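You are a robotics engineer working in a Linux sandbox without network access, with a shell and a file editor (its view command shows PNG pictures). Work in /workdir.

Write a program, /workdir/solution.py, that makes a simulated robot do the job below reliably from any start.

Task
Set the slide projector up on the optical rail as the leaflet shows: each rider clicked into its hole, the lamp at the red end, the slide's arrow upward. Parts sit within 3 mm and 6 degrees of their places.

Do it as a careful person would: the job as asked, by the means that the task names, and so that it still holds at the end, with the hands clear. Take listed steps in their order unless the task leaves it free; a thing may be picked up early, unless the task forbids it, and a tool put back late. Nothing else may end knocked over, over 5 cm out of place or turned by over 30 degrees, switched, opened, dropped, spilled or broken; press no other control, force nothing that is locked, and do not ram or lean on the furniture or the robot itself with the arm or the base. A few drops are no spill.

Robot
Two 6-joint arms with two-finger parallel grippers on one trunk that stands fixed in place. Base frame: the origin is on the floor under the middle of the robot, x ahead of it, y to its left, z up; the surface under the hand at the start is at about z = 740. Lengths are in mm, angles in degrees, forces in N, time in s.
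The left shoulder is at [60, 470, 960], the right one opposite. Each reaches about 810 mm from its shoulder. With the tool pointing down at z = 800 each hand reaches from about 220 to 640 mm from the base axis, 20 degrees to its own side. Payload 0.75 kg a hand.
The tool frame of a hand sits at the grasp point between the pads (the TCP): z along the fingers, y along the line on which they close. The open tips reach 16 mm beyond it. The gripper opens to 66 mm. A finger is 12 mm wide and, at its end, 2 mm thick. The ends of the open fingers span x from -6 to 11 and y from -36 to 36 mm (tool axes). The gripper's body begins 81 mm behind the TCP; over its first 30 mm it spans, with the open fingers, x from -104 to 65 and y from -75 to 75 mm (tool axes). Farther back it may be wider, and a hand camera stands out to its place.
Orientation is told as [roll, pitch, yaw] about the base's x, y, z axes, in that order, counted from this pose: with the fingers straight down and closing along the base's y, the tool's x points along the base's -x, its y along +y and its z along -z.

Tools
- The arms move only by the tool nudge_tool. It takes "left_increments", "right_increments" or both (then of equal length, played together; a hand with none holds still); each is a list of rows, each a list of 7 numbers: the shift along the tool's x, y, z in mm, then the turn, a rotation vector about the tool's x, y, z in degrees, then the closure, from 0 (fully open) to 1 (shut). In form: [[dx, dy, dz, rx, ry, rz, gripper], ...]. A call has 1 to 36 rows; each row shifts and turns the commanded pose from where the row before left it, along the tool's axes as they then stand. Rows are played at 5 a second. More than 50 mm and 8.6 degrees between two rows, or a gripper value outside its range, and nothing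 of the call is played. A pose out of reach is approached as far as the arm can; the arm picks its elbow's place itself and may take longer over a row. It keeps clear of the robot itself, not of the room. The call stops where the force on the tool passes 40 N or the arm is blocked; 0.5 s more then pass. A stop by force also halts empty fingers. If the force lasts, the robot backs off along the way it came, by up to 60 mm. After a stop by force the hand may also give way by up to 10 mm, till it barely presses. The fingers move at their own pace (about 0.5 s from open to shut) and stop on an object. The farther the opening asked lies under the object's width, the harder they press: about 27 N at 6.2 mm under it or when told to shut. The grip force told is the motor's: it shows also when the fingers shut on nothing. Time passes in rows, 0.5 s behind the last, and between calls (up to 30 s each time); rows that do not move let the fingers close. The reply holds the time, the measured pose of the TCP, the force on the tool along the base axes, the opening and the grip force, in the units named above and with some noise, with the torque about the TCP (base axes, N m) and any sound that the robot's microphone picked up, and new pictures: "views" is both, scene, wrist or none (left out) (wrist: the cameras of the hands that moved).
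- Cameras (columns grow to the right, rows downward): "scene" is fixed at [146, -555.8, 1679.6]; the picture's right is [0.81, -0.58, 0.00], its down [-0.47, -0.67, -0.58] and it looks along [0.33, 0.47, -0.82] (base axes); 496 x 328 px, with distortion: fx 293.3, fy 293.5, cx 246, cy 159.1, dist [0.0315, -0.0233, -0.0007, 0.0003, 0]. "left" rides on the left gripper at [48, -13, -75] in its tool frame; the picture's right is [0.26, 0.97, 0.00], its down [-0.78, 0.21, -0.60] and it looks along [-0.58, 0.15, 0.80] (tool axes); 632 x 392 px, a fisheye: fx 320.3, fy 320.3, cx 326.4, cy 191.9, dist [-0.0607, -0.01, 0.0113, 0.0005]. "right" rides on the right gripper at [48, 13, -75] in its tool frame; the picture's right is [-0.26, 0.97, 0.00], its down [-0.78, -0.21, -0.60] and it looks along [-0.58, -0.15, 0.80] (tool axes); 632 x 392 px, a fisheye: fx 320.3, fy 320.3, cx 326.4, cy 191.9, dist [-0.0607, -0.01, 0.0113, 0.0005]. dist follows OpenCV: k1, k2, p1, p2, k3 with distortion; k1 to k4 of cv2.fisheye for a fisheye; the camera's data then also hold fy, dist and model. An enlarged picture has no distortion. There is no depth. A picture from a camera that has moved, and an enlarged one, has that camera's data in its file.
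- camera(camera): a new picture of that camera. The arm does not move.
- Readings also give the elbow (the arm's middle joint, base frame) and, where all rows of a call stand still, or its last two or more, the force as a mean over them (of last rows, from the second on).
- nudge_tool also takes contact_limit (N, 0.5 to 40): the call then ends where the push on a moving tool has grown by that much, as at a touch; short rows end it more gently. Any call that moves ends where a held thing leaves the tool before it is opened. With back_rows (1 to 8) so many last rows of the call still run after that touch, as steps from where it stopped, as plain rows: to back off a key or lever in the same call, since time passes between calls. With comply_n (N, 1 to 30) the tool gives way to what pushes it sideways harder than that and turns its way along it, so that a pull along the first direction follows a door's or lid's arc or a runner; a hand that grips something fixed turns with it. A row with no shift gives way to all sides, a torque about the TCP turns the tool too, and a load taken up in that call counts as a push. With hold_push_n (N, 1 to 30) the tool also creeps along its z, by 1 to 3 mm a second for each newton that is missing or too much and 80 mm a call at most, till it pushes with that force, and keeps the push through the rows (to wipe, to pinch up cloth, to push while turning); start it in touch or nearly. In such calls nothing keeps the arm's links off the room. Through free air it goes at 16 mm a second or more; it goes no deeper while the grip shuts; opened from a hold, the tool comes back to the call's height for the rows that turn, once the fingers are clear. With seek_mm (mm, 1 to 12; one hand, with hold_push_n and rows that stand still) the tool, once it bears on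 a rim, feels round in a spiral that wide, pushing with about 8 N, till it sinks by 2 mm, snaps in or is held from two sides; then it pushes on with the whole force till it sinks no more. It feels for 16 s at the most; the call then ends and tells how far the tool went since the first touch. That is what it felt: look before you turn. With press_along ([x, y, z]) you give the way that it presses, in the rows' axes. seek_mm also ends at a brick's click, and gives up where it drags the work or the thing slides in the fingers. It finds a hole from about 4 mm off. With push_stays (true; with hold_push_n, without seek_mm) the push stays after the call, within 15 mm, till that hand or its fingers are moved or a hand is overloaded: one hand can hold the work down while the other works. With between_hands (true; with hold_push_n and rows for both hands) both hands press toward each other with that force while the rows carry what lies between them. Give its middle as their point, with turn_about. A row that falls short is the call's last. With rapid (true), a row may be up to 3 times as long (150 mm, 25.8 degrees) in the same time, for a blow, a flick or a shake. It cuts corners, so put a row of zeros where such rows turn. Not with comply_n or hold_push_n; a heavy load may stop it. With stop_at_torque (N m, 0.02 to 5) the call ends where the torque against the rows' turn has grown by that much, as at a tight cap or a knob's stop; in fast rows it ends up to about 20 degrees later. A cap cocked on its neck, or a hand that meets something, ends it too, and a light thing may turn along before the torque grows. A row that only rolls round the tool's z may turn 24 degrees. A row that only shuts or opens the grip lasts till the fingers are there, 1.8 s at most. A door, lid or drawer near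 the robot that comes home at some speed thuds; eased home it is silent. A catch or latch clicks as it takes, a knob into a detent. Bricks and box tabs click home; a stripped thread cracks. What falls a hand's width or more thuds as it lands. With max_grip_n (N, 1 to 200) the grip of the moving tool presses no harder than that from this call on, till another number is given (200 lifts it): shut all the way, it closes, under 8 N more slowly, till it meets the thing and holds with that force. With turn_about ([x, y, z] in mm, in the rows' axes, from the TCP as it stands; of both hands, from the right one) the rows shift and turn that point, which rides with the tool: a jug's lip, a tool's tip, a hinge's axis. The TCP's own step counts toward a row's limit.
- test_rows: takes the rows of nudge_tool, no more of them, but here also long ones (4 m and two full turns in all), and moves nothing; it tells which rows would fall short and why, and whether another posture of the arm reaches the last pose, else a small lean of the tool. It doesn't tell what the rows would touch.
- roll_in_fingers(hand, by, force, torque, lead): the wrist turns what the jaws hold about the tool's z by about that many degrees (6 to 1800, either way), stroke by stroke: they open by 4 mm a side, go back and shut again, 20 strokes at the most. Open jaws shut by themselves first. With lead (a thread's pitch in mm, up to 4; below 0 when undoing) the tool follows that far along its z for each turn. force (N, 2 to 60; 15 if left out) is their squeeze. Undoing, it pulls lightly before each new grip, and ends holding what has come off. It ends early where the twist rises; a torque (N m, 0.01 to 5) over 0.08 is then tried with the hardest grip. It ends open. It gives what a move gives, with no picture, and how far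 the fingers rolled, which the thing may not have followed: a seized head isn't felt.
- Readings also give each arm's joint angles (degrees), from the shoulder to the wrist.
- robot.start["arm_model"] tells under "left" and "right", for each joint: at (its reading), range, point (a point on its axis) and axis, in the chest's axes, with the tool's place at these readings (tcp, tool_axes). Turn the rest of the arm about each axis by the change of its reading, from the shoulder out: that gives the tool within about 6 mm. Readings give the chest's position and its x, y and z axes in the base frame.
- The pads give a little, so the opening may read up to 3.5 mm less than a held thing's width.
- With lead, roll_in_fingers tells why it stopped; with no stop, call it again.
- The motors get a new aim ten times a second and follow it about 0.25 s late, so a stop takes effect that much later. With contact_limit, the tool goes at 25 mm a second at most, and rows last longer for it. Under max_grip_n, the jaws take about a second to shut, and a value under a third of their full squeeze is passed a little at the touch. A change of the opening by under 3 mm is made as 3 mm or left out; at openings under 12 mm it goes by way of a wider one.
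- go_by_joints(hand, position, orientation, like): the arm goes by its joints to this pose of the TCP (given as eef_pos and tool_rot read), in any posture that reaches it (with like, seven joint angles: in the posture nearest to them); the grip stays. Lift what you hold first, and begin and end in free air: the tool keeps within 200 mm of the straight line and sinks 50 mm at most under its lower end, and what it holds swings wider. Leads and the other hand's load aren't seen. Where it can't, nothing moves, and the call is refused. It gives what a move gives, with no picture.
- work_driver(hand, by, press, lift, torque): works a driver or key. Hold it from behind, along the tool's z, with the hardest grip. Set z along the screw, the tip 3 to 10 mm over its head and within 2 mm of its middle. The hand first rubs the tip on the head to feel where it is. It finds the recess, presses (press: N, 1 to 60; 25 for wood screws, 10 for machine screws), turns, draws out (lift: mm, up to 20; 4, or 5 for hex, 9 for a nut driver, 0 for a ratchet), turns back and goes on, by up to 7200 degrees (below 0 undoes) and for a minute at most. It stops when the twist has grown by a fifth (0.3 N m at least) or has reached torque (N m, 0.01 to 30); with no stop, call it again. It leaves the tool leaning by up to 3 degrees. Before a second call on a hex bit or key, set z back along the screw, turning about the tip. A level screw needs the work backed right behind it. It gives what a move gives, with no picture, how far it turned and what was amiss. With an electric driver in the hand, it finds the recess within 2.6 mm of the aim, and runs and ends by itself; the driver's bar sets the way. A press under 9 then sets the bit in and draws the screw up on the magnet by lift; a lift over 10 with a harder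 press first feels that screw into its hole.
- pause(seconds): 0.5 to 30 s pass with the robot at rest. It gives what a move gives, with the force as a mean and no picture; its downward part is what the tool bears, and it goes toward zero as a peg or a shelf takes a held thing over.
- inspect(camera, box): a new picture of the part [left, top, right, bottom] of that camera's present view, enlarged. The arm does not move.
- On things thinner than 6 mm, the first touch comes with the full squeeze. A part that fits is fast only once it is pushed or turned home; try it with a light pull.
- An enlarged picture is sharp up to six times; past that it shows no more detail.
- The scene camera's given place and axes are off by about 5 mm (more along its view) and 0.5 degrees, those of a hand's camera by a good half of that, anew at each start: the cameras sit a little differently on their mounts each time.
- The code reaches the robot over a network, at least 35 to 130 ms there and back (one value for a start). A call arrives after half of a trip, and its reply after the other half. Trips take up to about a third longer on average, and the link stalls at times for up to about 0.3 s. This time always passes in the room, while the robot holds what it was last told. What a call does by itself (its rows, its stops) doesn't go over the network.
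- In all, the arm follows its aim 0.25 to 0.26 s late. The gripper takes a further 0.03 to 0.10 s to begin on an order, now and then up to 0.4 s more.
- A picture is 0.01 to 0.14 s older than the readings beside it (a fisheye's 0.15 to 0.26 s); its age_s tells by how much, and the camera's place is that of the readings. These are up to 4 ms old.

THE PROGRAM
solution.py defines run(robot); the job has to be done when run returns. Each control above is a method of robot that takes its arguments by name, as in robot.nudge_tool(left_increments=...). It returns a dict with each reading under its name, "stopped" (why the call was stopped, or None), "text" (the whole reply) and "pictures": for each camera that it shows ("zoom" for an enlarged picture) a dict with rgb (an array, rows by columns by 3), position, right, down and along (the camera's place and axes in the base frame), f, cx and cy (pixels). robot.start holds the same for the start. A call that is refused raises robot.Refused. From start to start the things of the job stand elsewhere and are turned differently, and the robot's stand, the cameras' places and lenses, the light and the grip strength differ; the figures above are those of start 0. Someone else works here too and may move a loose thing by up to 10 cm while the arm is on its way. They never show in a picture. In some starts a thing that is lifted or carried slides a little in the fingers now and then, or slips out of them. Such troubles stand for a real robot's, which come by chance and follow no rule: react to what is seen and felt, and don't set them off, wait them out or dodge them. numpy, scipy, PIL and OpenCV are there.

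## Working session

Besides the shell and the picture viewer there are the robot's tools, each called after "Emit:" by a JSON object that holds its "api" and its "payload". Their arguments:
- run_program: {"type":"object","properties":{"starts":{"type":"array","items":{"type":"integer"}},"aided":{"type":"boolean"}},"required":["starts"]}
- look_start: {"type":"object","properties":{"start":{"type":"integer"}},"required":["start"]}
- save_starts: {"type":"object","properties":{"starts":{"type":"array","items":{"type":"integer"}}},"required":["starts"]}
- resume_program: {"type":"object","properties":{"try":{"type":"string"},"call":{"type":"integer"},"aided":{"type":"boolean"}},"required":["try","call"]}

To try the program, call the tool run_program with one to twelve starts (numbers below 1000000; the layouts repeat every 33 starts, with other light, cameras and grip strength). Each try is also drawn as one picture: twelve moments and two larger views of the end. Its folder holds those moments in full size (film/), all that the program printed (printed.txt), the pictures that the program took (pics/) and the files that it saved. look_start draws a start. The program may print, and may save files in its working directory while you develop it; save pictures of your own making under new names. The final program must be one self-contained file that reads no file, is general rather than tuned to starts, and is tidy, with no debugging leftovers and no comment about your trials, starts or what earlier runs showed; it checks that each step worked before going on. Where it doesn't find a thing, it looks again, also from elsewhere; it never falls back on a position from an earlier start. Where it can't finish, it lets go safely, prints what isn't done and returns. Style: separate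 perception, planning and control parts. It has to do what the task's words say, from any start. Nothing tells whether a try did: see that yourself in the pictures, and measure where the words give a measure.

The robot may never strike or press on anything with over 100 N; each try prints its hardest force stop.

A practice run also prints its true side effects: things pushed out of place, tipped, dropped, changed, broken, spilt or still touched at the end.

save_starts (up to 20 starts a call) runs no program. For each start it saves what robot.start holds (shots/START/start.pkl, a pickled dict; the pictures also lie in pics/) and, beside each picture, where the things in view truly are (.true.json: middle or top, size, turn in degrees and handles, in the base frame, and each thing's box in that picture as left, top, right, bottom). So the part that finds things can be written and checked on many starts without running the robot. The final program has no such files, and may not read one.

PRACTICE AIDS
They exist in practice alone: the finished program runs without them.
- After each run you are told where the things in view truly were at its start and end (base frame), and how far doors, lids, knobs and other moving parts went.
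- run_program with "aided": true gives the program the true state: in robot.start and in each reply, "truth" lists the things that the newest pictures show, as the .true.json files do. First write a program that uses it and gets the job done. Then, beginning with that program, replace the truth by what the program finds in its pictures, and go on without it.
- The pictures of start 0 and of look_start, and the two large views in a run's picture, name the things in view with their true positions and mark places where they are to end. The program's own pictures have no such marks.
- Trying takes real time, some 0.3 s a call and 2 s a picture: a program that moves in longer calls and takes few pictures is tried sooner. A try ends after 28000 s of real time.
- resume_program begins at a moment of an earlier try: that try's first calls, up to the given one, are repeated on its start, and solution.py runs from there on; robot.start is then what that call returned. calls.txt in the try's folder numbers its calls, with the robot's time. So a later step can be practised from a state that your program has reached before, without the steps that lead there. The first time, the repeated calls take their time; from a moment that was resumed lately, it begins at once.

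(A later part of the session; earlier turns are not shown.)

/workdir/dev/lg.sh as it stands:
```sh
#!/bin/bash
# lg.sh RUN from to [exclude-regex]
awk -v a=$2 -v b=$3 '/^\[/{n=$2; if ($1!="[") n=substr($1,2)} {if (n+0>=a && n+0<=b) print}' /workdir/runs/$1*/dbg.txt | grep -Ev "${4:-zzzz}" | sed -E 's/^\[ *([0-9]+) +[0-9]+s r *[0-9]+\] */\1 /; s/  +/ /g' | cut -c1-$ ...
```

```bash
cd /workdir && cat src/05_kin.py src/10_shape.py src/20_picture.py
```

```text
class Kinematics:
    """One arm's links. All methods take single poses or stacks of them."""

    LIMITS = np.array([[-170, -100, 15, -165, 14, -168], [170, 68, 174, 165, 120, 168]], float)
    COMFORT = np.array([[-170, -100, 55, -90, 32, -150], [170, 68, 135, 90, 120, 150]], float)
    TOLERANCE = np.array([1, 1, 22, 60, 14, 15], float)

    def __init__(self, model, chest):
        points = np.array(model["point"]) + chest
        self.shoulder = points[1]
        self.sense = np.sign(model["axis"][0][2])
        self.upper = length(points[3] - points[1])
        self.fore = length(points[5] - points[3])
        self.hand = length(np.add(model["tcp"], chest) - points[5])
        outward = turn(EZ * self.sense * model["at"][0])[:, 0]
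        upper = points[3] - points[1]
        self.crank = heading((upper[2], upper @ outward)) - model["at"][1]

    @staticmethod
    def _turns(axes, *angles):
        angles = np.stack(angles, -1)
        matrices = Rotation.from_euler(axes, angles.reshape(-1, len(axes)), degrees=True).as_matrix()
        return matrices.reshape(*angles.shape[:-1], 3, 3)

    def forward(self, joints):
        q = np.moveaxis(np.asarray(joints, float), -1, 0)
        upper = self._turns("ZY", self.sense * q[0], q[1] + self.crank)
        fore = self._turns("ZY", self.sense * q[0], q[1] + q[2])
        frame = np.tile(np.eye(4), (*q.shape[1:], 1, 1))
        frame[..., :3, :3] = fore @ self._turns("ZYZ", self.sense * q[3], q[4], self.sense * q[5])
        frame[..., :3, 3] = (self.shoulder + self.upper * upper[..., 2] + self.fore * fore[..., 2]
                             + self.hand * frame[..., :3, 2])
        return frame

    def jacobian(self, joints, point=(0, 0, 0)):
        """How a point of the tool shifts and turns (base axes) for a degree of each joint."""
        here, *probes = self.forward(joints + 0.01 * np.vstack([np.zeros(6), np.eye(6)]))
        return 100 * np.array([[*(apply(probe, point) - apply(here, point)), *turn_of(probe @ inverse(here))]
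                               for probe in probes]).T

    def wrist(self, frame):
        """The wrist's place, counted from the shoulder."""
        return frame[..., :3, 3] - self.hand * frame[..., :3, 2] - self.shoulder

    def pulled_in(self, frame):
        """The pose, drawn level toward the shoulder as far as it lies out of reach."""
        wrist, frame = self.wrist(frame), frame.copy()
        most = np.sqrt(np.maximum((self.upper + self.fore - 4) ** 2 - wrist[..., 2] ** 2, 0))
        frame[..., :2, 3] -= unit(wrist[..., :2]) * np.maximum(length(wrist[..., :2]) - most, 0)[..., None]
        return frame

    def solve(self, frame):
        """Joint angles with the elbow up and the wrist bent down; stretched out if the pose is too far."""
        wrist = self.wrist(frame)
        a, b, c = self.upper, self.fore, length(wrist)
        swivel = np.degrees(np.arctan2(wrist[..., 1], wrist[..., 0]))
        rise, bend = np.degrees(np.arccos(np.clip(
            [(a * a + c * c - b * b) / (2 * a * c), (c * c - a * a - b * b) / (2 * a * b)], -1, 1)))
        lean = angle_between(wrist, EZ) - rise
        rest = np.swapaxes(self._turns("ZY", swivel, lean + bend), -1, -2) @ frame[..., :3, :3]
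        twist, nod, roll = np.degrees([np.arctan2(rest[..., 1, 2], rest[..., 0, 2]),
                                       np.arccos(np.clip(rest[..., 2, 2], -1, 1)),
                                       np.arctan2(rest[..., 2, 1], -rest[..., 2, 0])])
        return np.stack([self.sense * swivel, lean - self.crank, bend + self.crank,
                         self.sense * twist, nod, self.sense * roll], -1)

    def strain(self, frame):
        """0 for a comfortable pose, growing near the arm's limits, infinite beyond them."""
        q = self.solve(frame)
        cost = np.square((q - np.clip(q, *self.COMFORT)) / self.TOLERANCE).sum(-1)
        return np.where(((q >= self.LIMITS[0]) & (q <= self.LIMITS[1])).all(-1), cost, np.inf)
# =============================================================================
# Shapes: the kit's parts as boxes, with sample points on their edges
# =============================================================================

class Shape:
    """A rigid body made of boxes (x0, x1, y0, y1, z0, z1, bevel, colour).

    Edge samples are rows of: point, tangent, the normals of the two faces that
    meet there, the bevel and the length of edge that the sample stands for.
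    """

    def __init__(self, boxes, marks=(), spacing=4.0):
        self.low = np.array([box[0:6:2] for box in boxes], float).reshape(-1, 3)
        self.high = np.array([box[1:6:2] for box in boxes], float).reshape(-1, 3)
        self.colours = [box[7] for box in boxes]
        rows = [row for index, box in enumerate(boxes) for row in self._box_edges(index, box[6], spacing)]
        self.edges = np.array(rows + [row for mark in marks for row in mark], float)

    @classmethod
    def joined(cls, pieces):
        """One shape out of several (shape, pose) that stand square to each other."""
        whole = cls([])
        corners = np.vstack([apply(frame, shape.corners) for shape, frame in pieces])
        whole.low, whole.high = corners.min(1), corners.max(1)
        whole.edges = np.vstack([np.hstack([apply(frame, shape.edges[:, :3]),
                                            shape.edges[:, 3:12] @ np.kron(np.eye(3), frame[:3, :3].T),
                                            shape.edges[:, 12:]]) for shape, frame in pieces])
        return whole

    def _colour_at(self, point):
        inside = np.flatnonzero(((point > self.low) & (point < self.high)).all(1))
        return self.colours[inside[0]] if len(inside) else None

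    def _box_edges(self, index, bevel, spacing):
        middle, half = (self.low[index] + self.high[index]) / 2, (self.high[index] - self.low[index]) / 2
        for axis, sign1, sign2 in itertools.product(range(3), (-1, 1), (-1, 1)):
            along, normal1, normal2 = np.roll(np.eye(3), -axis, 0) * [[1], [sign1], [sign2]]
            span = 2 * (half[axis] - bevel) - 1.5
            if span < 1:
                continue
            count = max(1, round(span / spacing))
            for offset in (np.arange(count) + 0.5) * span / count - span / 2:
                point = middle + half * (normal1 + normal2) + offset * along
                beside = [self._colour_at(point + 0.1 * way)
                          for way in (normal1 - normal2, normal2 - normal1, normal1 + normal2)]
                if not any(beside):
                    yield [*point, *along, *normal1, *normal2, bevel, span / count]
                elif self.colours[index] not in beside and not (beside[0] and beside[1]):
                    free = normal2 if beside[0] else normal1
                    yield [*point, *along, *free, *free, 0, span / count]

    @cached_property
    def corners(self):
        picks = np.array(list(itertools.product((0, 1), repeat=3)))
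        return self.low[:, None] + picks * (self.high - self.low)[:, None]

    @cached_property
    def middle(self):
        return (self.low.min(0) + self.high.max(0)) / 2

    @cached_property
    def radius(self):
        return length(self.corners - self.middle).max()

    @cached_property
    def skin(self):
        """Points just outside the faces, and the colour under each."""
        points, colours = [], []
        for low, high, colour in zip(self.low, self.high, self.colours):
            lines = [np.linspace(a, b, 2 * max(1, round((b - a) / 8)) + 1)[1::2] for a, b in zip(low, high)]
            for axis in range(3):
                face = list(itertools.product(*lines[:axis], (low[axis] - 0.1, high[axis] + 0.1), *lines[axis + 1:]))
                points += face
                colours += [colour] * len(face)
        outside = self.distance(np.array(points)) > 0
        return np.array(points)[outside], np.array(colours)[outside]

    def hides(self, eye, points):
        """Which points lie behind a box, seen from the eye (all in the shape's frame)."""
        rays = (points - eye)[:, None] + 1e-9
        near, far = (self.low - eye) / rays, (self.high - eye) / rays
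        enter, leave = np.minimum(near, far).max(2), np.maximum(near, far).min(2)
        return ((enter < leave) & (enter < 1) & (leave > 0)).any(1)

    def distance(self, points):
        """Distance of points from the shape; negative inside."""
        beyond = np.maximum(self.low - points[:, None], points[:, None] - self.high)
        return (length(np.maximum(beyond, 0)) + np.minimum(beyond.max(2), 0)).min(1)

    def outline(self, eye):
        """Points, tangents and lengths of the edge samples that show from the eye."""
        point, along, normal1, normal2 = (self.edges[:, i:i + 3] for i in (0, 3, 6, 9))
        bevel = self.edges[:, 12:13]
        sight = unit(eye - point)
        facing = np.sort([dot(sight, normal1), dot(sight, normal2)], axis=0)
        shows = (facing[1] > 0.03) & ((facing[0] < 0.03) | (facing[0] > 0.1))
        shows[shows] = ~self.hides(eye, (point + 0.15 * (normal1 + normal2) + 0.5 * sight)[shows])
        rim = unit(np.cross(along, sight))
        rim *= np.sign(dot(rim, normal1 + normal2))[:, None]
        outward = np.where(facing[0, :, None] < 0.03, rim, unit(normal1 + normal2))
        point = point + bevel * (outward - normal1 - normal2)
        return point[shows], along[shows], self.edges[shows, 13]


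def ring(centre, normal, radius, count=12):
    """Edge samples on a circle that is drawn on a face."""
    normal = np.asarray(normal, float)
    spokes = [turn(normal * 360 * i / count) @ np.roll(normal, 1) for i in range(count)]
    return [[*(centre + radius * spoke), *np.cross(normal, spoke), *normal, *normal, 0, 3 * radius / count]
            for spoke in spokes]


def line(start, end, normal, count):
    """Edge samples on a straight line that is drawn on a face."""
    run = np.subtract(end, start)
    return [[*(start + run * (i + 0.5) / count), *unit(run), *normal, *normal, 0, 0.8 * length(run) / count]
            for i in range(count)]
# =============================================================================
# Perception: pictures, and shapes fitted to their edges
# =============================================================================

class Picture:
    """A camera picture. All poses that go with it are told in the camera's frame."""

    DIRECTIONS = 12

    def __init__(self, data):
        self.rgb = np.asarray(data["rgb"])
        self.size = np.array(self.rgb.shape[1::-1])
        self.focal = float(data["f"])
        self.centre = np.array([data["cx"], data["cy"]], float)
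        self.fisheye = np.asarray(data["dist"], float) if data.get("model") == "fisheye" else None
        self.usable = np.zeros(self.rgb.shape[:2], np.uint8)
        self.usable[3:-3, 3:-3] = 1
        if self.fisheye is not None:
            rows, columns = np.indices(self.usable.shape)
            self.usable[np.hypot(columns - self.centre[0], rows - self.centre[1]) > 0.97 * self.focal] = 0

    def _bend(self, angle):
        return angle * np.polyval([*self.fisheye[::-1], 1], angle ** 2)

    def project(self, points):
        points = np.asarray(points, float)
        if self.fisheye is None:
            scale = 1 / np.maximum(points[..., 2], 1.0)
        else:
            aside = np.maximum(length(points[..., :2]), 1e-9)
            scale = self._bend(np.minimum(np.arctan2(aside, points[..., 2]), 1.6)) / aside
        return self.centre + self.focal * points[..., :2] * scale[..., None]

    def rays(self, pixels):
        flat = (np.asarray(pixels, float) - self.centre) / self.focal
        aside = np.maximum(length(flat), 1e-9)[..., None]
        angle = np.arctan(aside)
        if self.fisheye is not None:
            for _ in range(8):
                angle = angle + aside - self._bend(angle)
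        return np.concatenate([flat / aside * np.sin(angle), np.cos(angle)], -1)

    def sees(self, pixels):
        spots = np.clip(np.rint(pixels), 0, self.size - 1).astype(int)
        return self.usable[spots[..., 1], spots[..., 0]] > 0

    def cover(self, points, margin):
        """Takes the convex outline of these points out of the usable area."""
        hull = cv2.convexHull(np.clip(self.project(points), -2e4, 2e4).astype(np.int32))
        cv2.fillConvexPoly(self.usable, hull, 0)
        cv2.polylines(self.usable, [hull], True, 0, max(1, round(2 * np.radians(margin) * self.focal)))

    def shrunk(self, focal):
        """The same picture with at most this focal length."""
        factor = min(1.0, focal / self.focal)
        if factor > 0.75:
            return self
        size = np.rint(self.size * factor).astype(int)
        factor = size[0] / self.size[0]
        small = Picture({"rgb": cv2.resize(self.rgb, size, interpolation=cv2.INTER_AREA), "f": self.focal * factor,
                         **dict(zip(("cx", "cy"), (self.centre + 0.5) * factor - 0.5))})
        small.fisheye = self.fisheye
        small.usable &= cv2.erode(cv2.resize(self.usable, size, interpolation=cv2.INTER_NEAREST_EXACT), None)
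        return small

    @cached_property
    def colours(self):
        """Log brightness, red over green, and green over blue."""
        mix = np.array([[0.3, 0.5, 0.2], [1, -1, 0], [0, 1, -1]], np.float32)
        return np.log(cv2.GaussianBlur(self.rgb.astype(np.float32), (0, 0), 0.7) + 10) @ mix.T

    def sample(self, image, points):
        """The image's values at these points, and which of them are in view."""
        pixels = self.project(points)
        spots = np.clip(np.rint(pixels), 0, self.size - 1).astype(int)
        return image[spots[..., 1], spots[..., 0]], self.sees(pixels)

    @cached_property
    def tones(self):
        """Log brightness and two colour contrasts, in which edges are measured."""
        mix = np.array([[0.3, 0.5, 0.2], [1.2, -1.2, 0], [0.5, 0.5, -1.0]], np.float32)
        return cv2.GaussianBlur(np.log(self.rgb.astype(np.float32) + 25) @ mix.T, (0, 0), 0.7)

    @cached_property
    def edge_maps(self):
        """For each edge direction, how near each pixel lies to such an edge (half size)."""
        smooth = cv2.GaussianBlur(self.tones, (0, 0), 0.6)
        gx, gy = (cv2.Sobel(smooth, cv2.CV_32F, *order) / 8 for order in ((1, 0), (0, 1)))
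        xx, yy, xy = dot(gx, gx), dot(gy, gy), dot(gx, gy)
        strength, angle = np.sqrt(np.hypot(xx - yy, 2 * xy)), np.arctan2(2 * xy, xx - yy) / 2
        rows, columns = np.indices(angle.shape, np.float32)
        across = [cv2.remap(strength, columns + k * np.cos(angle), rows + k * np.sin(angle), cv2.INTER_LINEAR)
                  for k in (-1, 1, -4, 4)]
        ridge = np.maximum(strength - np.minimum(*across[2:]) - np.median(strength), 0)
        ridge = ridge / (ridge + 0.008) * (strength >= np.maximum(*across[:2])) * self.usable
        maps = []
        for index in range(self.DIRECTIONS):
            aligned = ridge * np.clip(2 * np.cos(angle - np.float32(np.pi * index / self.DIRECTIONS)) ** 24, 0, 1)
            thick = cv2.dilate(aligned, np.ones((3, 3), np.uint8))
            maps.append(cv2.GaussianBlur(thick, (0, 0), 1.3)[::2, ::2])
        return np.array(maps)

    def crossings(self, pixels, normals, spans, reach):
        """Offsets and weights of the edges that cross each sample's normal."""
        offsets = np.arange(-reach - 5, reach + 6, dtype=float)
        tangents = normals[:, ::-1] * [-1, 1] * np.clip(spans, 2, 24)[:, None]
        grid = (pixels[:, None, None] + offsets[:, None] * normals[:, None, None]
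                + np.linspace(-0.45, 0.45, 7)[:, None, None] * tangents[:, None, None]).astype(np.float32)
        profile = cv2.remap(self.tones, grid.reshape(len(pixels), -1, 2), None, cv2.INTER_LINEAR,
                            borderMode=cv2.BORDER_REPLICATE).reshape(*grid.shape[:3], 3).mean(1)
        slope = (profile[:, 5:-3] - profile[:, 3:-5]) / 2 - (profile[:, 8:] - profile[:, :-8]) / 16
        strength = length(slope) * (dot(slope, profile[:, 5:-3] - profile[:, 3:-5]) > 0)
        strength = np.minimum(strength, length(profile[:, 5:-3] - profile[:, 3:-5]) / 2)
        before, here, after = strength[:, :-2], strength[:, 1:-1], strength[:, 2:]
        places = offsets[5:-5] + 0.5 * (after - before) / np.maximum(2 * here - before - after, 1e-6)
        peaks = np.maximum(here - 1.5 * np.median(here), 0) * ((here > before) & (here >= after))
        peaks *= self.sees(grid[:, 3, 5:-5])
        best = np.argsort(-peaks, axis=1)[:, :4]
        peaks = np.take_along_axis(peaks, best, 1)
        weights = peaks / (peaks + 0.006) * np.sqrt(peaks / (peaks[:, :1] + 1e-9))
        return np.clip(np.take_along_axis(places, best, 1), -99, 99), weights


class Fit:
    """A shape's fitted pose, the share of its edges that were found there, and how sure the pose is."""

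    def __init__(self, frame, support=0.0, count=0, information=None):
        self.frame, self.support, self.count = frame, support, count
        self.information = np.zeros((6, 6)) if information is None else information


def visible_edges(picture, shape, frame, others=()):
    """Points (shape's frame), pixels, normals and pixel lengths of the edge samples in view."""
    points, tangents, spans = shape.outline(inverse(frame)[:3, 3])
    seen = apply(frame, points)
    pixels = picture.project(seen)
    run = picture.project(seen + 0.1 * tangents @ frame[:3, :3].T) - pixels
    keep = picture.sees(pixels) & (length(run) * length(seen) > 0.02 * picture.focal)
    for other, other_frame in others:
        back = inverse(other_frame)
        keep[keep] = ~other.hides(back[:3, 3], apply(back, 0.985 * seen[keep]))
    return points[keep], pixels[keep], unit(run[keep])[:, ::-1] * [1, -1], (10 * length(run) * spans)[keep]


def search_shape(picture, shape, frames, reach, others=(), keep=3):
    """Slides each pose over the picture by up to reach degrees.

    Gives the best matches: score, pose tried, and the slide as a rotation about the camera.
    """
    span = int(np.radians(reach) * picture.focal / 2) + 1
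    maps = np.pad(picture.edge_maps, ((0, 0), (span, span), (span, span)))
    windows = np.lib.stride_tricks.sliding_window_view(maps, (2 * span + 1,) * 2, (1, 2))
    found = []
    for frame in frames:
        points, pixels, normals, _ = visible_edges(picture, shape, frame, others)
        if len(points) < 10:
            continue
        spots = np.rint(pixels / 2).astype(int)
        directions = np.rint(np.arctan2(normals[:, 1], normals[:, 0]) / np.pi * picture.DIRECTIONS).astype(int)
        scores = windows[directions % picture.DIRECTIONS, spots[:, 1], spots[:, 0]].sum(0) / (len(points) + 10)
        for _ in range(min(keep, 1 + 4 // len(frames))):
            row, column = np.unravel_index(scores.argmax(), scores.shape)
            found.append((float(scores[row, column]), frame, pixels.mean(0), 2.0 * (np.array([column, row]) - span)))
            scores[max(row - 2, 0):row + 3, max(column - 2, 0):column + 3] = 0
    found.sort(key=lambda entry: -entry[0])
    return [(score, frame, swing(*picture.rays([middle, middle + slide])))
            for score, frame, middle, slide in found[:keep]]


def fit_shape(pictures, shape, frame, spread, others=(), reach=3.0, expected=None):
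    """Pulls a pose onto the pictures' edges, which lie up to reach mm away.

    spread tells how far the pose may lie from the expected one: six deviations
    or a covariance, for a step in the shape's axes.
    """
    expected = frame if expected is None else expected
    spread = np.asarray(spread, float)
    prior = np.linalg.inv(spread) if spread.ndim == 2 else np.diag(spread ** -2.0)
    result = Fit(frame)
    for width in (reach, reach / 2, reach / 4, 0.5, 0.0):
        tracks = []
        for picture in pictures:
            points, pixels, normals, spans = visible_edges(picture, shape, frame, others)
            if len(points) >= 4:
                scale = picture.focal / length(apply(frame, points)).mean()
                blur = max(0.6 + picture.focal / 2500, 0.5 * width * scale)
                places, weights = picture.crossings(pixels, normals, spans, int(2.2 * blur) + 3)
                tracks.append((picture, points, normals, dot(pixels, normals)[:, None] + places, weights, blur))
        if not tracks:
            return result
        for _ in range(3):
            information, pull, support = np.zeros((6, 6)), np.zeros(6), []
            for picture, points, normals, places, weights, blur in tracks:
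                probes = apply(frame, points[:, None] + 0.01 * np.vstack([np.zeros(3), np.eye(3)]))
                along = dot(picture.project(probes), normals[:, None])
                slope = (along[:, 1:] - along[:, :1]) / 0.01
                jacobian = np.hstack([slope, np.radians(np.cross(points, slope))])
                misses = places - along[:, :1]
                match = weights * np.exp(-0.5 * (misses / blur) ** 2)
                share = match / (match.sum(1, keepdims=True) + 0.2)
                information += (jacobian.T * share.sum(1)) @ jacobian / (2 * blur ** 2)
                pull += jacobian.T @ dot(share, misses) / (2 * blur ** 2)
                support.append(1.2 * share.sum(1))
            frame = frame @ step_pose(np.linalg.solve(information + prior,
                                                      pull + prior @ step_between(frame, expected)))
        support = np.concatenate(support)
        result = Fit(frame, support.mean(), len(support), information)
    return result


def camera_pose(data):
    axes = np.array([data["right"], data["down"], data["along"]], float).T
    return pose(turn(turn_of(axes)), data["position"])


def find_camera_mount(picture, nominal, opening):
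    """Where a hand camera truly sits in the tool frame, told by its view of the fingers."""
    fingers, tool = finger_outline(opening), inverse(nominal)
    tries = [shift(*unit(tool[:3, 3]) * depth) @ tool for depth in range(-9, 10, 3)]
    fits = [fit_shape([picture], fingers, pose(tool[:3, :3], slide @ frame[:3, 3]), [5, 5, 5, 0.3, 0.3, 0.3],
                      reach=2, expected=tool) for _, frame, slide in search_shape(picture, fingers, tries, 6)]
    best = max(fits, key=lambda fit: fit.support)
    return inverse(best.frame) if best.support > 0.7 else None


def cover_fingers(picture, mount, opening):
    for hull, side in itertools.product(FINGER_HULLS, (-1, 1)):
        picture.cover(apply(inverse(mount), np.vstack([finger_points(hull, side, opening + give)
                                                       for give in (0, 1.5)])), 0.6)
```

```bash
cd /workdir && cat src/25_eye.py src/30_ground.py src/35_find.py
```

```text
class View(Picture):
    """A picture of a hand camera, with the arm's posture at that moment."""

    def __init__(self, data, eye):
        super().__init__(data)
        self.eye, self.joints = eye, eye.arm.joints
        cover_fingers(self, eye.mount, eye.arm.opening)

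    @property
    def camera(self):
        return self.eye.arm.links.forward(self.joints + self.eye.arm.offsets) @ self.eye.mount

    def colours_at(self, points):
        """The colours at these points (base frame), counted from the table's, and which are in view."""
        colours, seen = self.sample(self.colours, apply(inverse(self.camera), points))
        return colours - self.eye.grey, seen

    def match(self, shape, frame, spread, others=()):
        """Fits a shape that is expected at this pose; poses are told in the base frame."""
        camera = self.camera
        back = inverse(camera)
        expected, others = back @ frame, [(other, back @ other_frame) for other, other_frame in others]
        spread = np.diag(np.square(spread)) if np.ndim(spread) == 1 else spread
        middle = apply(expected, shape.middle)
        aside = (np.eye(3) - np.outer(unit(middle), unit(middle))) @ expected[:3, :3] @ np.hstack(
            [np.eye(3), np.radians(np.cross(np.eye(3), shape.middle)).T])
        gain = spread @ aside.T @ np.linalg.inv(aside @ spread @ aside.T + 0.1 * np.eye(3))
        scale = np.repeat([1, np.radians(shape.radius)], 3)
        sizes, ways = np.linalg.eigh((spread - gain @ aside @ spread) * np.outer(scale, scale))
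        counts = [min(int(np.sqrt(size) * 0.7), most) for size, most in zip(sizes[4:], (1, 4))]
        tries = [expected @ step_pose(ways[:, 4:] @ (np.sqrt(sizes[4:]) * steps * 2.5 / np.add(counts, 0.7)) / scale)
                 for steps in itertools.product(*(range(-count, count + 1) for count in counts))]
        reach = np.degrees(np.arctan2(2.2 * np.sqrt(np.trace(aside @ spread @ aside.T)), length(middle)))
        starts = [expected]
        for _, tried, slide in search_shape(self.shrunk(1.6 * length(middle)), shape, tries, min(reach, 12), others):
            spot = apply(tried, shape.middle)
            starts.append(tried @ step_pose(gain @ (slide @ spot - spot)))
        fits = [fit_shape([self], shape, start, spread, others, length(middle) / 70, expected) for start in starts]
        steps = [step_between(expected, fit.frame) for fit in fits]
        best = fits[np.argmax([fit.support * fit.count / (fit.count + 6) - 0.003 * step @ np.linalg.solve(spread, step)
                               for fit, step in zip(fits, steps)])]
        best.frame = camera @ best.frame
        return best


class Eye:
    """The camera on one hand."""

    def __init__(self, arm):
        self.arm = arm
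        data = arm.link.robot.start["pictures"][arm.name]
        self.lens = Picture(data)
        nominal = inverse(arm.read_pose) @ camera_pose(data)
        found = find_camera_mount(self.lens, nominal, arm.opening)
        self.mount = nominal if found is None else found
        self.grey = np.array([5.0, 0.0, 0.0])

    @property
    def pose(self):
        return self.arm.pose @ self.mount

    def glance(self):
        return View(self.arm.link.call("camera", camera=self.arm.name)["pictures"][self.arm.name], self)

    def study(self, points, margin):
        """An enlarged picture of these points with a margin in mm."""
        seen = apply(inverse(self.pose), np.reshape(points, (-1, 3)))
        pixels = np.clip(self.lens.project(seen), 0, self.lens.size)
        half = np.ptp(pixels, axis=0).max() / 2 + margin * self.lens.focal / length(seen).mean()
        half = np.clip(half, 50, self.lens.size.min() / 2)
        middle = np.clip((pixels.min(0) + pixels.max(0)) / 2, half, self.lens.size - half)
        box = np.rint([*(middle - half), *(middle + half)]).astype(int).tolist()
        return View(self.arm.link.call("inspect", camera=self.arm.name, box=box)["pictures"]["zoom"], self)


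class Landmark:
    """Something that stands level and still, a known height above the table."""

    def __init__(self, frame, level):
        self.place = np.array([*frame[:2, 3], heading(frame[:3, 0])])
        self.level = level

    def frame(self, table, place=None):
        x, y, yaw = self.place if place is None else place
        return pose(turn(EZ * yaw), (x, y, table + self.level))


class Calibration:
    """Finds the joints' offsets and the table's height from sightings of landmarks."""

    OFFSET_SPREAD = np.array([1.5, 1, 1, 3, 3, 3])
    CAMERA_SPREAD = [0.6, 0.6, 0.6, 0.2, 0.2, 0.2]
    TABLE, TABLE_SPREAD = 740.0, 2.0

    def __init__(self, arms):
        self.arms, self.sightings, self.table = arms, [], self.TABLE

    def add(self, view, landmark, fit):
        seen = inverse(view.camera) @ fit.frame
        spread = 4 * np.linalg.inv(fit.information + 0.01 * np.eye(6)) + spread_at(seen, self.CAMERA_SPREAD)
        self.sightings.append((view.eye, view.joints, landmark, seen, np.linalg.inv(np.linalg.cholesky(spread))))
        self.solve()

    def solve(self):
        landmarks = list(dict.fromkeys(sighting[2] for sighting in self.sightings))

        def split(values):
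            return (dict(zip(self.arms, values[:12].reshape(2, 6))), values[12],
                    dict(zip(landmarks, values[13:].reshape(-1, 3))))

        def misses(values):
            offsets, table, places = split(values)
            rows = [values[:12] / np.tile(self.OFFSET_SPREAD, 2), [(table - self.TABLE) / self.TABLE_SPREAD]]
            for eye, joints, landmark, seen, weight in self.sightings:
                camera = eye.arm.links.forward(joints + offsets[eye.arm]) @ eye.mount
                miss = weight @ step_between(camera @ seen, landmark.frame(table, places[landmark]))
                rows.append(miss / (1 + miss @ miss / 30) ** 0.25)
            return np.concatenate(rows)

        start = np.concatenate([*(arm.offsets for arm in self.arms), [self.table], *(mark.place for mark in landmarks)])
        offsets, self.table, places = split(least_squares(misses, start, max_nfev=12, ftol=1e-3).x)
        for arm in self.arms:
            arm.offsets = offsets[arm]
        for landmark in landmarks:
            landmark.place = places[landmark]
class Grid:
    """Square cells over the part of the table that the arms can get near."""

    LOW, HIGH = np.array([100.0, -860.0]), np.array([940.0, 860.0])

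    def __init__(self, cell):
        self.cell = cell
        self.places = np.stack(np.meshgrid(*map(np.arange, self.LOW, self.HIGH, (cell, cell)), indexing="ij"), -1)
        self.size = np.array(self.places.shape[:2])

    def points(self, height):
        return np.dstack([self.places, np.full(self.size, height)])

    def at(self, image, points):
        spots = np.clip(np.rint((np.asarray(points)[..., :2] - self.LOW) / self.cell), 0, self.size - 1).astype(int)
        return image[spots[..., 0], spots[..., 1]]

    def paint(self, image, points, value):
        """Fills the convex outline of these points."""
        spots = (np.reshape(points, (-1, np.shape(points)[-1]))[:, :2] - self.LOW)[:, ::-1] / self.cell
        cv2.fillConvexPoly(image, cv2.convexHull(np.rint(16 * spots).astype(np.int32)), float(value), shift=4)
        return image

    def disc(self, radius):
        span = np.arange(-int(radius / self.cell), int(radius / self.cell) + 1) * self.cell
        return (np.hypot(span, span[:, None]) <= radius).astype(np.uint8)


GROUND = Grid(4.0)


# Colours as log brightness, red over green and green over blue, counted from the table's: middle and tolerance.
COLOURS = {
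    "table": ((-0.05, 0, 0), (0.35, 0.02, 0.03)),
    "wood": ((-0.1, 0.23, 0.33), (0.5, 0.1, 0.14)),
    "grey": ((-0.4, 0.05, 0), (0.5, 0.05, 0.08)),
    "black": ((-1.4, 0.05, 0), (0.7, 0.15, 0.2)),
    "white": ((0.25, 0.06, 0.045), (0.45, 0.04, 0.04)),
    "green": ((-0.9, -0.5, 0.17), (0.8, 0.35, 0.15)),
    "blue": ((-0.7, -0.25, -0.5), (0.5, 0.35, 0.3)),
    "yellow": ((-0.3, 0.27, 1.3), (0.7, 0.14, 0.65)),
    "orange": ((-0.4, 0.66, 0.85), (0.6, 0.22, 0.42)),
    "red": ((-0.6, 0.9, 0.1), (0.7, 0.5, 0.25)),
}


def likeness(colours, name):
    """Near 1 where the colours are of this name, near 0 elsewhere."""
    middle, tolerance = COLOURS[name]
    squares = np.square((colours - middle) / tolerance)
    return 1 / (1 + dot(squares, np.square(squares)))


def table_colour(views, height):
    """The commonest nearly grey colour on the table in front of the robot."""
    points = GROUND.points(height)[::4, ::4]
    points = points[(abs(points[..., 0] - 500) < 220) & (abs(points[..., 1]) < 620)]
    samples = [view.sample(view.colours, apply(inverse(view.camera), points)) for view in views]
    colours = np.vstack([colours[seen & (abs(colours[:, 1:]).max(1) < 0.2) & (abs(colours[:, 0] - 5) < 0.45)]
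                         for colours, seen in samples] + [views[0].eye.grey])
    near = length((colours[::len(colours) // 200 + 1, None] - colours) / [0.2, 0.025, 0.025]) < 1
    return np.median(colours[near[near.sum(1).argmax()]], axis=0)


def guess_rail(view, height):
    """Poses at which the picture shows two dark feet with a bright bar between them."""
    colours, seen = view.colours_at(GROUND.points(height + 12))
    evidence = np.where(seen, np.clip((-colours[..., 0] - 0.25) / 0.35, 0, 1), 0.25).astype(np.float32)
    span = np.arange(-44, 45) * GROUND.cell
    scores, yaws = [], np.arange(0, 180, 5)
    for yaw in yaws:
        x, y = np.moveaxis(abs(np.dstack(np.meshgrid(span, span, indexing="ij")) @ turn(EZ * yaw)[:2, :2]), -1, 0)
        feet = (abs(x - 120) < 16) & (y > 20) & (y < 60)
        around = (x < 165) & (y < 85) & ((abs(x - 120) > 28) | (y > 70) | (y < 10))
        scores.append(cv2.filter2D(evidence, -1, feet / feet.sum() - 1.5 * around / around.sum()))
    best, guesses = np.max(scores, axis=0), []
    for _ in range(3):
        cell = np.unravel_index(best.argmax(), best.shape)
        yaw = yaws[np.argmax([score[cell] for score in scores])]
        guesses.append(pose(turn(EZ * yaw), (*GROUND.places[cell], height)))
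        best[length(GROUND.places - GROUND.places[cell]) < 40] = -1
    return guesses


def outlines(mask):
    """The outlines of a mask's patches, the largest first, as places on the table."""
    contours = cv2.findContours(mask.astype(np.uint8), cv2.RETR_EXTERNAL, cv2.CHAIN_APPROX_SIMPLE)[0]
    return [GROUND.LOW + GROUND.cell * contour[:, 0, ::-1] for contour in sorted(contours, key=cv2.contourArea)[::-1]]


def opened(mask, width):
    """The mask without the details that are narrower than this."""
    kernel = np.ones((int(width / GROUND.cell) | 1,) * 2, np.uint8)
    return cv2.morphologyEx(mask.astype(np.uint8), cv2.MORPH_OPEN, kernel)


def depth_in(mask):
    return GROUND.cell * cv2.distanceTransform(mask.astype(np.uint8), cv2.DIST_L2, 5)


def clear_of(boxes):
    """How far each cell lies from these boxes, seen from above."""
    free = np.ones(GROUND.size, np.uint8)
    for box in boxes:
        GROUND.paint(free, box, 0)
    return depth_in(free)


class Ground:
    """The table top as overviews show it: where it ends, its boards, and the large things that stand on it."""

    BOARD = 9.0

    def __init__(self, views, table):
        self.table = table
        points, layers = GROUND.points(table + 4), []
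        for view in views:
            colours, seen = view.colours_at(points)
            steep = unit(view.camera[:3, 3] - points)[..., 2] > 0.5
            layers.append(np.ma.array(colours, mask=np.dstack([~(seen & steep)] * 3), dtype=np.float32))
        colours = np.ma.median(np.ma.stack(layers), axis=0).filled(-9)
        bare = opened(likeness(colours, "table") > 0.5, 12)
        self.top = GROUND.paint(np.zeros_like(bare), np.vstack(outlines(opened(bare, 50))), 1) > 0
        wood = (likeness(colours, "wood") > 0.5) & self.top
        self.boards = np.zeros_like(bare)
        for outline in outlines(opened(wood, 12)):
            box = cv2.minAreaRect(outline.astype(np.float32))
            if min(box[1]) > 80:
                GROUND.paint(self.boards, cv2.boxPoints(box), 1)
        self.plain = (bare | wood) & self.top & (abs(colours[..., 0]) < 0.3)
        behind_edge = np.maximum.accumulate(self.top, axis=0) | ~self.top.any(0)
        self.strange = opened(behind_edge & (bare + self.boards == 0), 85)
        self.beyond = depth_in(behind_edge & ~self.top)
        self.heights = (table + self.BOARD * self.boards).astype(np.float32)
FAINT, PLAUSIBLE, LIKELY, CERTAIN = 0.36, 0.48, 0.62, 0.74


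def propose(views, kind, ground, taken, near=None):
    """Places that show a patch of the part's colour and size, the likeliest first."""
    clear = ground.top & (ground.strange == 0)
    boxes = np.vstack([apply(frame, shape.corners) for shape, frame in taken])
    free, backdrop = clear_of(boxes) > 10, np.where(depth_in(clear) > 6, 1, 0.15)
    width = kind.shape.radius / 3.2 / GROUND.cell
    heights, scores = ground.table + np.array([15, 12 + 0.55 * kind.shape.high[:, 2].max()]), []
    for height in heights:
        points, votes, weights = GROUND.points(height), 0, 0.05
        for view in views:
            colours, seen = view.colours_at(points)
            eye = view.camera[:3, 3]
            seen &= clear_of(eye + (boxes - eye) * (eye[2] - height) / np.maximum(eye[2] - boxes[..., 2:], 40)) > 8
            rays = unit(eye - points)
            telling = GROUND.at(backdrop, points - rays * (height - ground.table) / rays[..., 2:])
            weight = seen * rays[..., 2] ** 4 * np.sqrt(telling)
            votes += weight * np.sqrt(telling) * likeness(colours, kind.colour) * (1 - likeness(colours, "table"))
            weights += weight
        evidence = votes / weights * free
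        scores.append(cv2.GaussianBlur(evidence, (0, 0), width) - 1.2 * cv2.GaussianBlur(evidence, (0, 0), 3 * width))
    best = np.max(scores, axis=0) * free * (depth_in(~clear) < 50)
    if near is not None:
        best *= 2 / (1 + (length(GROUND.places - near[:2]) / 115) ** 6)
    elif kind.fixture:
        best *= 1 + 1.5 * (depth_in(ground.boards == 0) < 20)
    while best.max() > 0.02:
        cell = np.unravel_index(best.argmax(), best.shape)
        yield np.array([*GROUND.places[cell], heights[np.argmax([score[cell] for score in scores])]])
        best[length(GROUND.places - GROUND.places[cell]) < 1.1 * kind.shape.radius] = 0


def lay(shape, rotation, place, floor):
    """The pose of a shape that is turned so, with its middle over the place, resting on the floor."""
    frame = pose(rotation, np.r_[place[:2], 0] - rotation @ shape.middle)
    return shift(z=floor - apply(frame, shape.corners)[..., 2].min()) @ frame


def face_down(side):
    """A rotation that turns this side of a part downward."""
    return turn(180 * EX) if side[2] > 0.5 else swing(side, -EZ)


def fixtures(kind, frame):
    """The wooden socket or stand that a part is in, if it stands upright on a board."""
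    upright = max((frame @ twin for twin in kind.twins), key=lambda twin: twin[2, 2])
    stands = kind.fixture and upright[2, 2] > 0.98 and upright[2, 3] < Calibration.TABLE + 20
    return [(kind.fixture, upright)] if stands else []


def colour_share(view, kind, frame, others=()):
    """How much of the part's surface in view has the colour that it should have."""
    points, names = kind.shape.skin
    points = apply(frame, points[names == kind.colour])
    colours, seen = view.colours_at(points)
    for shape, shape_frame in [(kind.shape, frame), *others]:
        back = inverse(shape_frame)
        seen &= ~shape.hides(apply(back, view.camera[:3, 3]), apply(back, points))
    return likeness(colours[seen], kind.colour).sum() / (seen.sum() + 1)


def belief(view, kind, fit, others=()):
    """How well edges and colour bear out a fit, from 0 to 1."""
    return fit.support * fit.count / (fit.count + 5) * min(1, 0.4 + 2.5 * colour_share(view, kind, fit.frame, others))


def find_load(view, kind, expected, pads, width, others):
    """The belief in a held part, and its pose. It may have slid down between the pads or swung about them."""
    down, found = -pads[2, :3] * [1, 0, 1], []
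    for pivots in ((0,), (-18, 18), (-40, 40)):
        deviations = [3, 2, 3, 3, 8, 3] if found else [2, 1.5, min(2, width / 6), 2, 3, 2]
        for pivot, slide in itertools.product(pivots, (0, 6, 12)):
            held = spin(y=pivot) @ shift(*slide * down) @ inverse(pads) @ expected
            fit = view.match(kind.shape, pads @ held, spread_at(held, deviations), others)
            slid, swung = length(step_between(pads, fit.frame @ inverse(expected) @ pads).reshape(2, 3))
            doubt = min(0.03 + 0.003 * swung, 0.13) if slid > 3 or swung > 10 else 0.13
            found.append((belief(view, kind, fit, others) - doubt * bool(found), fit.frame))
        if max(score for score, _ in found) > LIKELY:
            break
    return max(found, key=lambda entry: entry[0])


def heed_arrow(view, kind, frame):
    """A part's pose; for a slide whose arrow shows, turned by quarters so that its z axis follows it."""
    facing = unit(apply(inverse(frame), view.camera[:3, 3]) - kind.shape.middle)[0]
    if kind is not SLIDE or abs(facing) < 0.22:
        return frame
    marks = [(np.sign(facing), y, z) for y, z in ((-4.5, 29), (4.5, 29), (0, 33), (0, 19))]
    shades = np.array([view.colours_at(apply(frame @ quarter, marks))[0][:, 0].mean() for quarter in QUARTERS])
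    return frame @ QUARTERS[shades.argmin()] if np.sum(shades < shades.min() + 0.2) == 1 else frame


def recognise(view, kind, place, floor, others=()):
    """Finds a part that lies near this place in any attitude. Gives the belief in it and its pose."""
    shape, camera = kind.shape, view.camera
    back, distance = inverse(camera), length(place - camera[:3, 3])
    small = view.shrunk(1.3 * distance)
    tries = [lay(shape, turn(EZ * yaw) @ face_down(side), place, floor)
             for side in (-EZ, EZ, -EX, EY, EX, -EY)[:6 if len(kind.twins) == 1 else 4] for yaw in range(0, 360, 10)]
    nods = [np.zeros(3), 5 * EZ, -5 * EZ] + [turn(EZ * way) @ (11 * EX) for way in range(0, 360, 60)]
    for reach, keep in ((0.6 * shape.radius + 10, 16), (6, 8), (6, 6)):
        found = []
        for _, tried, slide in search_shape(small, shape, back @ tries, np.degrees(reach / distance), keep=4 * keep):
            frame, ray = camera @ tried, camera[:3, :3] @ slide @ apply(tried, shape.middle)
            middle = camera[:3, 3] + ray * (apply(frame, shape.middle)[2] - camera[2, 3]) / ray[2]
            if all(angle_apart(rival, frame @ twin) > 7 for rival, _ in found for twin in kind.twins):
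                found.append((frame, middle))
        tries = [lay(shape, turn(nod) @ frame[:3, :3], middle, floor) for frame, middle in found[:keep] for nod in nods]
    fits = []
    for frame in tries[::len(nods)]:
        frame, wobble = max((frame @ twin for twin in kind.twins), key=lambda twin: twin[2, 2]), 8
        if fixtures(kind, frame):
            frame, wobble = lay(shape, swing(frame[:3, 2], EZ) @ frame[:3, :3], apply(frame, shape.middle), floor), 2
        hiding = [(other, back @ other_frame) for other, other_frame in [*others, *fixtures(kind, frame)]]
        fit = fit_shape([view], shape, back @ frame, [8, 8, 8, wobble, wobble, 8], hiding, reach=5)
        fit.frame = camera @ fit.frame
        fits.append((belief(view, kind, fit, others), fit.frame))
    return max(fits, key=lambda entry: entry[0])


def is_possible(shape, frame, floor, others):
    """Whether a shape at this pose keeps out of the floor and of other things."""
    skin = apply(frame, shape.skin[0][::3])
    return skin[:, 2].min() > floor - 9 and all((other.distance(apply(inverse(other_frame), skin)) < -3).mean() < 0.06
                                                for other, other_frame in others)


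def turned_like(frame, model):
    """The pose or its half turn, whichever points the same way as the model."""
    return max((frame @ half for half in HALF_TURNS), key=lambda turned: turned[:3, 0] @ model[:3, 0])


def find_rail(view, shape, guesses, wobble):
    """The best fit of the rail, bare or with parts on it, near these poses.

    The camera may be turned by wobble degrees.
    """
    fits = []
    for guess in guesses:
        spread = np.diag(np.square([8, 8, 1, 0.1, 0.1, 3])) + spread_at(
            inverse(view.camera) @ guess, wobble * np.array([1.5, 1.5, 4, 1, 1, 1]))
        fits.append(view.match(shape, guess, spread))
    return max(fits, key=lambda fit: fit.support * fit.count / (fit.count + 30)
               + 0.3 * colour_share(view, RAIL, fit.frame, [(shape, fit.frame)]))


def shows_rail(view, shape, fit):
    """Whether the rail's own edges bear out a fit of the rail, bare or with parts on it."""
    if shape is RAIL_SHAPE:
        return fit.support > LIKELY and fit.count > 90
    bare = view.match(RAIL_SHAPE, fit.frame, [1, 1, 1, 0.4, 0.4, 0.4], [(shape, fit.frame)])
    return fit.support > 0.42 and bare.support > LIKELY and bare.count > 60
```

```bash
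cd /workdir && python3 - <<'P'
import glob,re,collections
for f in sorted(glob.glob('runs/03[0456]_*/dbg.txt')):
    d=collections.defaultdict(list); snaps=0; heard=collections.Counter()
    for l in open(f):
        m=re.search(r'SEATED rider at station (\d) gap ([-\d.]+) (clicked)? lean (.*)',l)
        if m: d[m[1]].append((float(m[2]),bool(m[3]),m[4]))
        m=re.search(r'heard: (.*)',l)
        if m: heard[m[1]]+=1
    print(f[5:17],dict(heard),{k:[('c' if x[1] else '-')+x[2] for x in v] for k,v in d.items() if len(v)>2 or not v[-1][1]})
P
```

```text
030_start238 {'snap': 5} {}
030_start239 {'snap': 5} {'5': ['c[-2.   0.6]', 'c[ 1.3 -0.4]', 'c[-0.1 -0.1]']}
030_start240 {'snap': 5} {}
030_start241 {'snap': 5} {}
030_start242 {'snap': 5} {}
030_start243 {'snap': 5} {'3': ['c[-1.5  0.8]', 'c[ 1.8 -0.8]', 'c[ 0.1 -0.2]']}
030_start244 {'snap': 5} {}
030_start245 {'snap': 5} {}
030_start246 {'snap': 5} {}
030_start247 {'snap': 5} {}
030_start248 {'snap': 5} {}
030_start249 {'snap': 5} {}
034_start250 {'snap': 5} {}
034_start251 {'snap': 4} {}
034_start252 {'snap': 5} {}
034_start253 {'snap': 5} {}
034_start254 {'snap': 5} {}
034_start255 {'snap': 5} {}
034_start256 {'snap': 5} {}
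034_start257 {'snap': 5} {}
034_start258 {'snap': 5} {}
034_start259 {'snap': 5} {}
034_start260 {'snap': 5} {}
034_start261 {'snap': 4} {}
035_start251 {'snap': 5} {'3': ['c[-1.5 -0.5]', 'c[1.7 0.2]', 'c[ 0.  -0.7]']}
035_start261 {'snap': 5} {}
035_start262 {'snap': 5} {}
035_start263 {'snap': 5} {}
035_start264 {'snap': 5} {}
035_start265 {'snap': 5, 'thud': 2} {'3': ['-[ 4.3 -1.1]', '-[-0.7 -3.1]', 'c[-0.6 -0. ]']}
035_start266 {'snap': 5} {'5': ['-[ 4.3 -0.5]', '-[ 1.5 -3. ]', 'c[-0.3 -0.2]']}
035_start267 {'snap': 5, 'thud': 1} {}
036_start268 {'snap': 5} {}
036_start269 {'snap': 5} {}
036_start270 {'snap': 5} {'3': ['-[-2.4 -1. ]', 'c[ 1.3 -1. ]', 'c[-0.1 -0.4]']}
036_start271 {'snap': 5} {}
036_start272 {'snap': 5} {}
036_start273 {'snap': 5} {}
036_start274 {'snap': 5} {}
036_start275 {'snap': 5} {}
036_start276 {'snap': 5} {}
036_start277 {'snap': 5} {}
036_start278 {'snap': 5} {}
036_start279 {'snap': 5} {}
```

```bash
cd /workdir && cat runs/02[6-9]_*/printed.txt runs/03[0456]_*/printed.txt | grep "Trying again" | sed -E 's/stopped in row [0-9]+//; s/station [0-9]/station N/; s/(left|right) (arm|hand)/X/g' | cut -c1-120 | sort | uniq -c | sort -rn; ls -d runs/02[6-9]_* runs/03[0456]_* | wc -l; W=190 dev/lg.sh 035_start265 150 330 "travel|fingers|inch|match|lean [0-9]"
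```

```text
     16 Trying again: the X fell short of its aim:  (X): the held thing left the tool; the commanded pose is now the measured on
     14 Trying again: injected drop.
      9 Trying again: the X fell short of its aim:  (X): the arm was blocked (forearm on something outside); the commanded pose 
      8 Trying again: the rider is not where it was.
      8 Trying again: the fingers did not close right on the lamp.
      4 Trying again: the rail is not where it was.
      4 Trying again: the X fell short of its aim:  (X): the arm was blocked; the commanded pose is now the measured one.
      3 Trying again: the lamp does not sit in the fingers as it should.
      3 Trying again: the X fell short of its aim: out of reach.
      2 Trying again: the rider at station N is not in its seat.
      2 Trying again: the lamp is not where it was.
      2 Trying again: the holder is not where it was.
      2 Trying again: the holder at station N did not go in.
      2 Trying again: the fingers did not close right on the rider.
      2 Trying again: the X was stopped:  (X): the held thing left the tool; the commanded pose is now the measured one.
      1 Trying again: the yellow filter does not sit in the fingers as it should.
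      1 Trying again: the yellow filter could not be brought to its place as it was held.
      1 Trying again: the yellow filter at station N is not in its seat.
      1 Trying again: the slide at station N is not in its seat.
      1 Trying again: the rider at station N is not where it was.
      1 Trying again: the rail was not found.
      1 Trying again: the lamp at station N is not in its seat.
      1 Trying again: the holder could not be brought to its place as it was held.
      1 Trying again: the fingers did not close right on the yellow filter.
      1 Trying again: the fingers did not close right on the red lens.
      1 Trying again: the X was stopped:  (X): the force on the tool passed its limit at 42 N (the readings are from after the s
      1 Trying again: the X fell short of its aim:  (X): the force on the tool passed its limit at 44 N (the readings are from a
      1 Trying again: the X fell short of its aim:  (X): the force on the tool passed its limit at 43 N (the readings are from a
      1 Trying again: the X fell short of its aim:  (X): the force on the tool passed its limit at 40 N (the readings are from a
92
172 gripped 29.8 pad [-0.7 0.1 20.2]
182 railplan [355.2 -22.1 -89.6] berth None
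192 gripped 31.0 pad [ 0.6 0.2 25.5]
208 offer IN [-0.1 -1.5 9. ] F [ 2.3 -1.9 12.2] spot [ 0. 0.3 11.8]
212 home False [-0.3 -1.7 9.1] F [ 1. 0.4 -0.2]
216 probe [1.2 0. ] [[-0.14324338147612536, nan]]
226 offer IN [ 0.5 -0.7 8.6] F [ 2.2 -0.5 12.6] spot [-0. -0.4 11.1]
230 home False [ 0.5 -0.6 8.7] F [-0.3 -0.2 5.5]
234 probe [-1.5 0. ] [[-0.14324338147612536, nan], [1.8050693193869165, nan]]
244 offer IN [ 0.1 -1.1 7. ] F [ 0.3 -2. 6. ] spot [ 0.1 -1.1 8.9]
247 heard: snap
249 home True [-0. -1.4 0.8] F [-0.7 0.9 3.2]
252 SEATED rider at station 1 gap 0.0 clicked lean [-1. -0.]
253 TRUE rider at station 1 1
264 gripped 43.4 pad [ 0.4 -1.1 25.9]
283 offer IN [ 0.5 -1.9 8.5] F [ 0.4 2.2 13.4] spot [ 0.5 -1.7 8.5]
290 home True [ 0.6 -2.1 5.9] F [-1.9 4.9 3.5]
293 PUT rider [354.9 41.7 787.5] tilt 7 rider at station 2 [-1.9 -0.1 0.2 -0.1 -7. 0.2] gap 5.1
293 SEATED rider at station 2 gap 5.1 lean [ 6.6 -0.1]
294 TRUE rider at station 2 2 rid2 [6.5 0. 9. ] t14
299 column 2 lean [ 2.7 -1.5] sup 0.47
299 TROUBLE the rider at station 2 is not where it was
301 audit ('rider', '', '')
303 column 2 lean [13.2 -0.6] sup 0.81
303 audit ('rider', '', 'LEANS')
305 column 2 lean [10.9 -1.1] sup 0.65
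318 TROUBLE the rider at station 2 is not in its seat
320 recognise #320 rider 0.50 [354.2 75.5 757.9] tilt 0
320 recognise #320 rider 0.49 [351.2 72.8 778.6] tilt 102
320 recognise #320 rider 0.51 [328.8 71.9 819.3] tilt 104
322 recognise #322 rider 0.59 [354.3 106.6 759.7] tilt 5
322 recognise #322 rider 0.48 [348.1 107.4 785.5] tilt 7
322 recognise #322 rider 0.47 [351. 79.1 822.8] tilt 92
324 recognise #324 rider 0.50 [355.5 76.5 755.3] tilt 1
324 recognise #324 rider 0.43 [345.4 72.2 795.3] tilt 99
324 recognise #324 rider 0.42 [319.4 76.9 828.2] tilt 167
330 recognise #330 rider 0.76 [404.6 0.5 757.4] tilt 90
330 PUT rider [404.6 0.5 757.4] tilt 90
```

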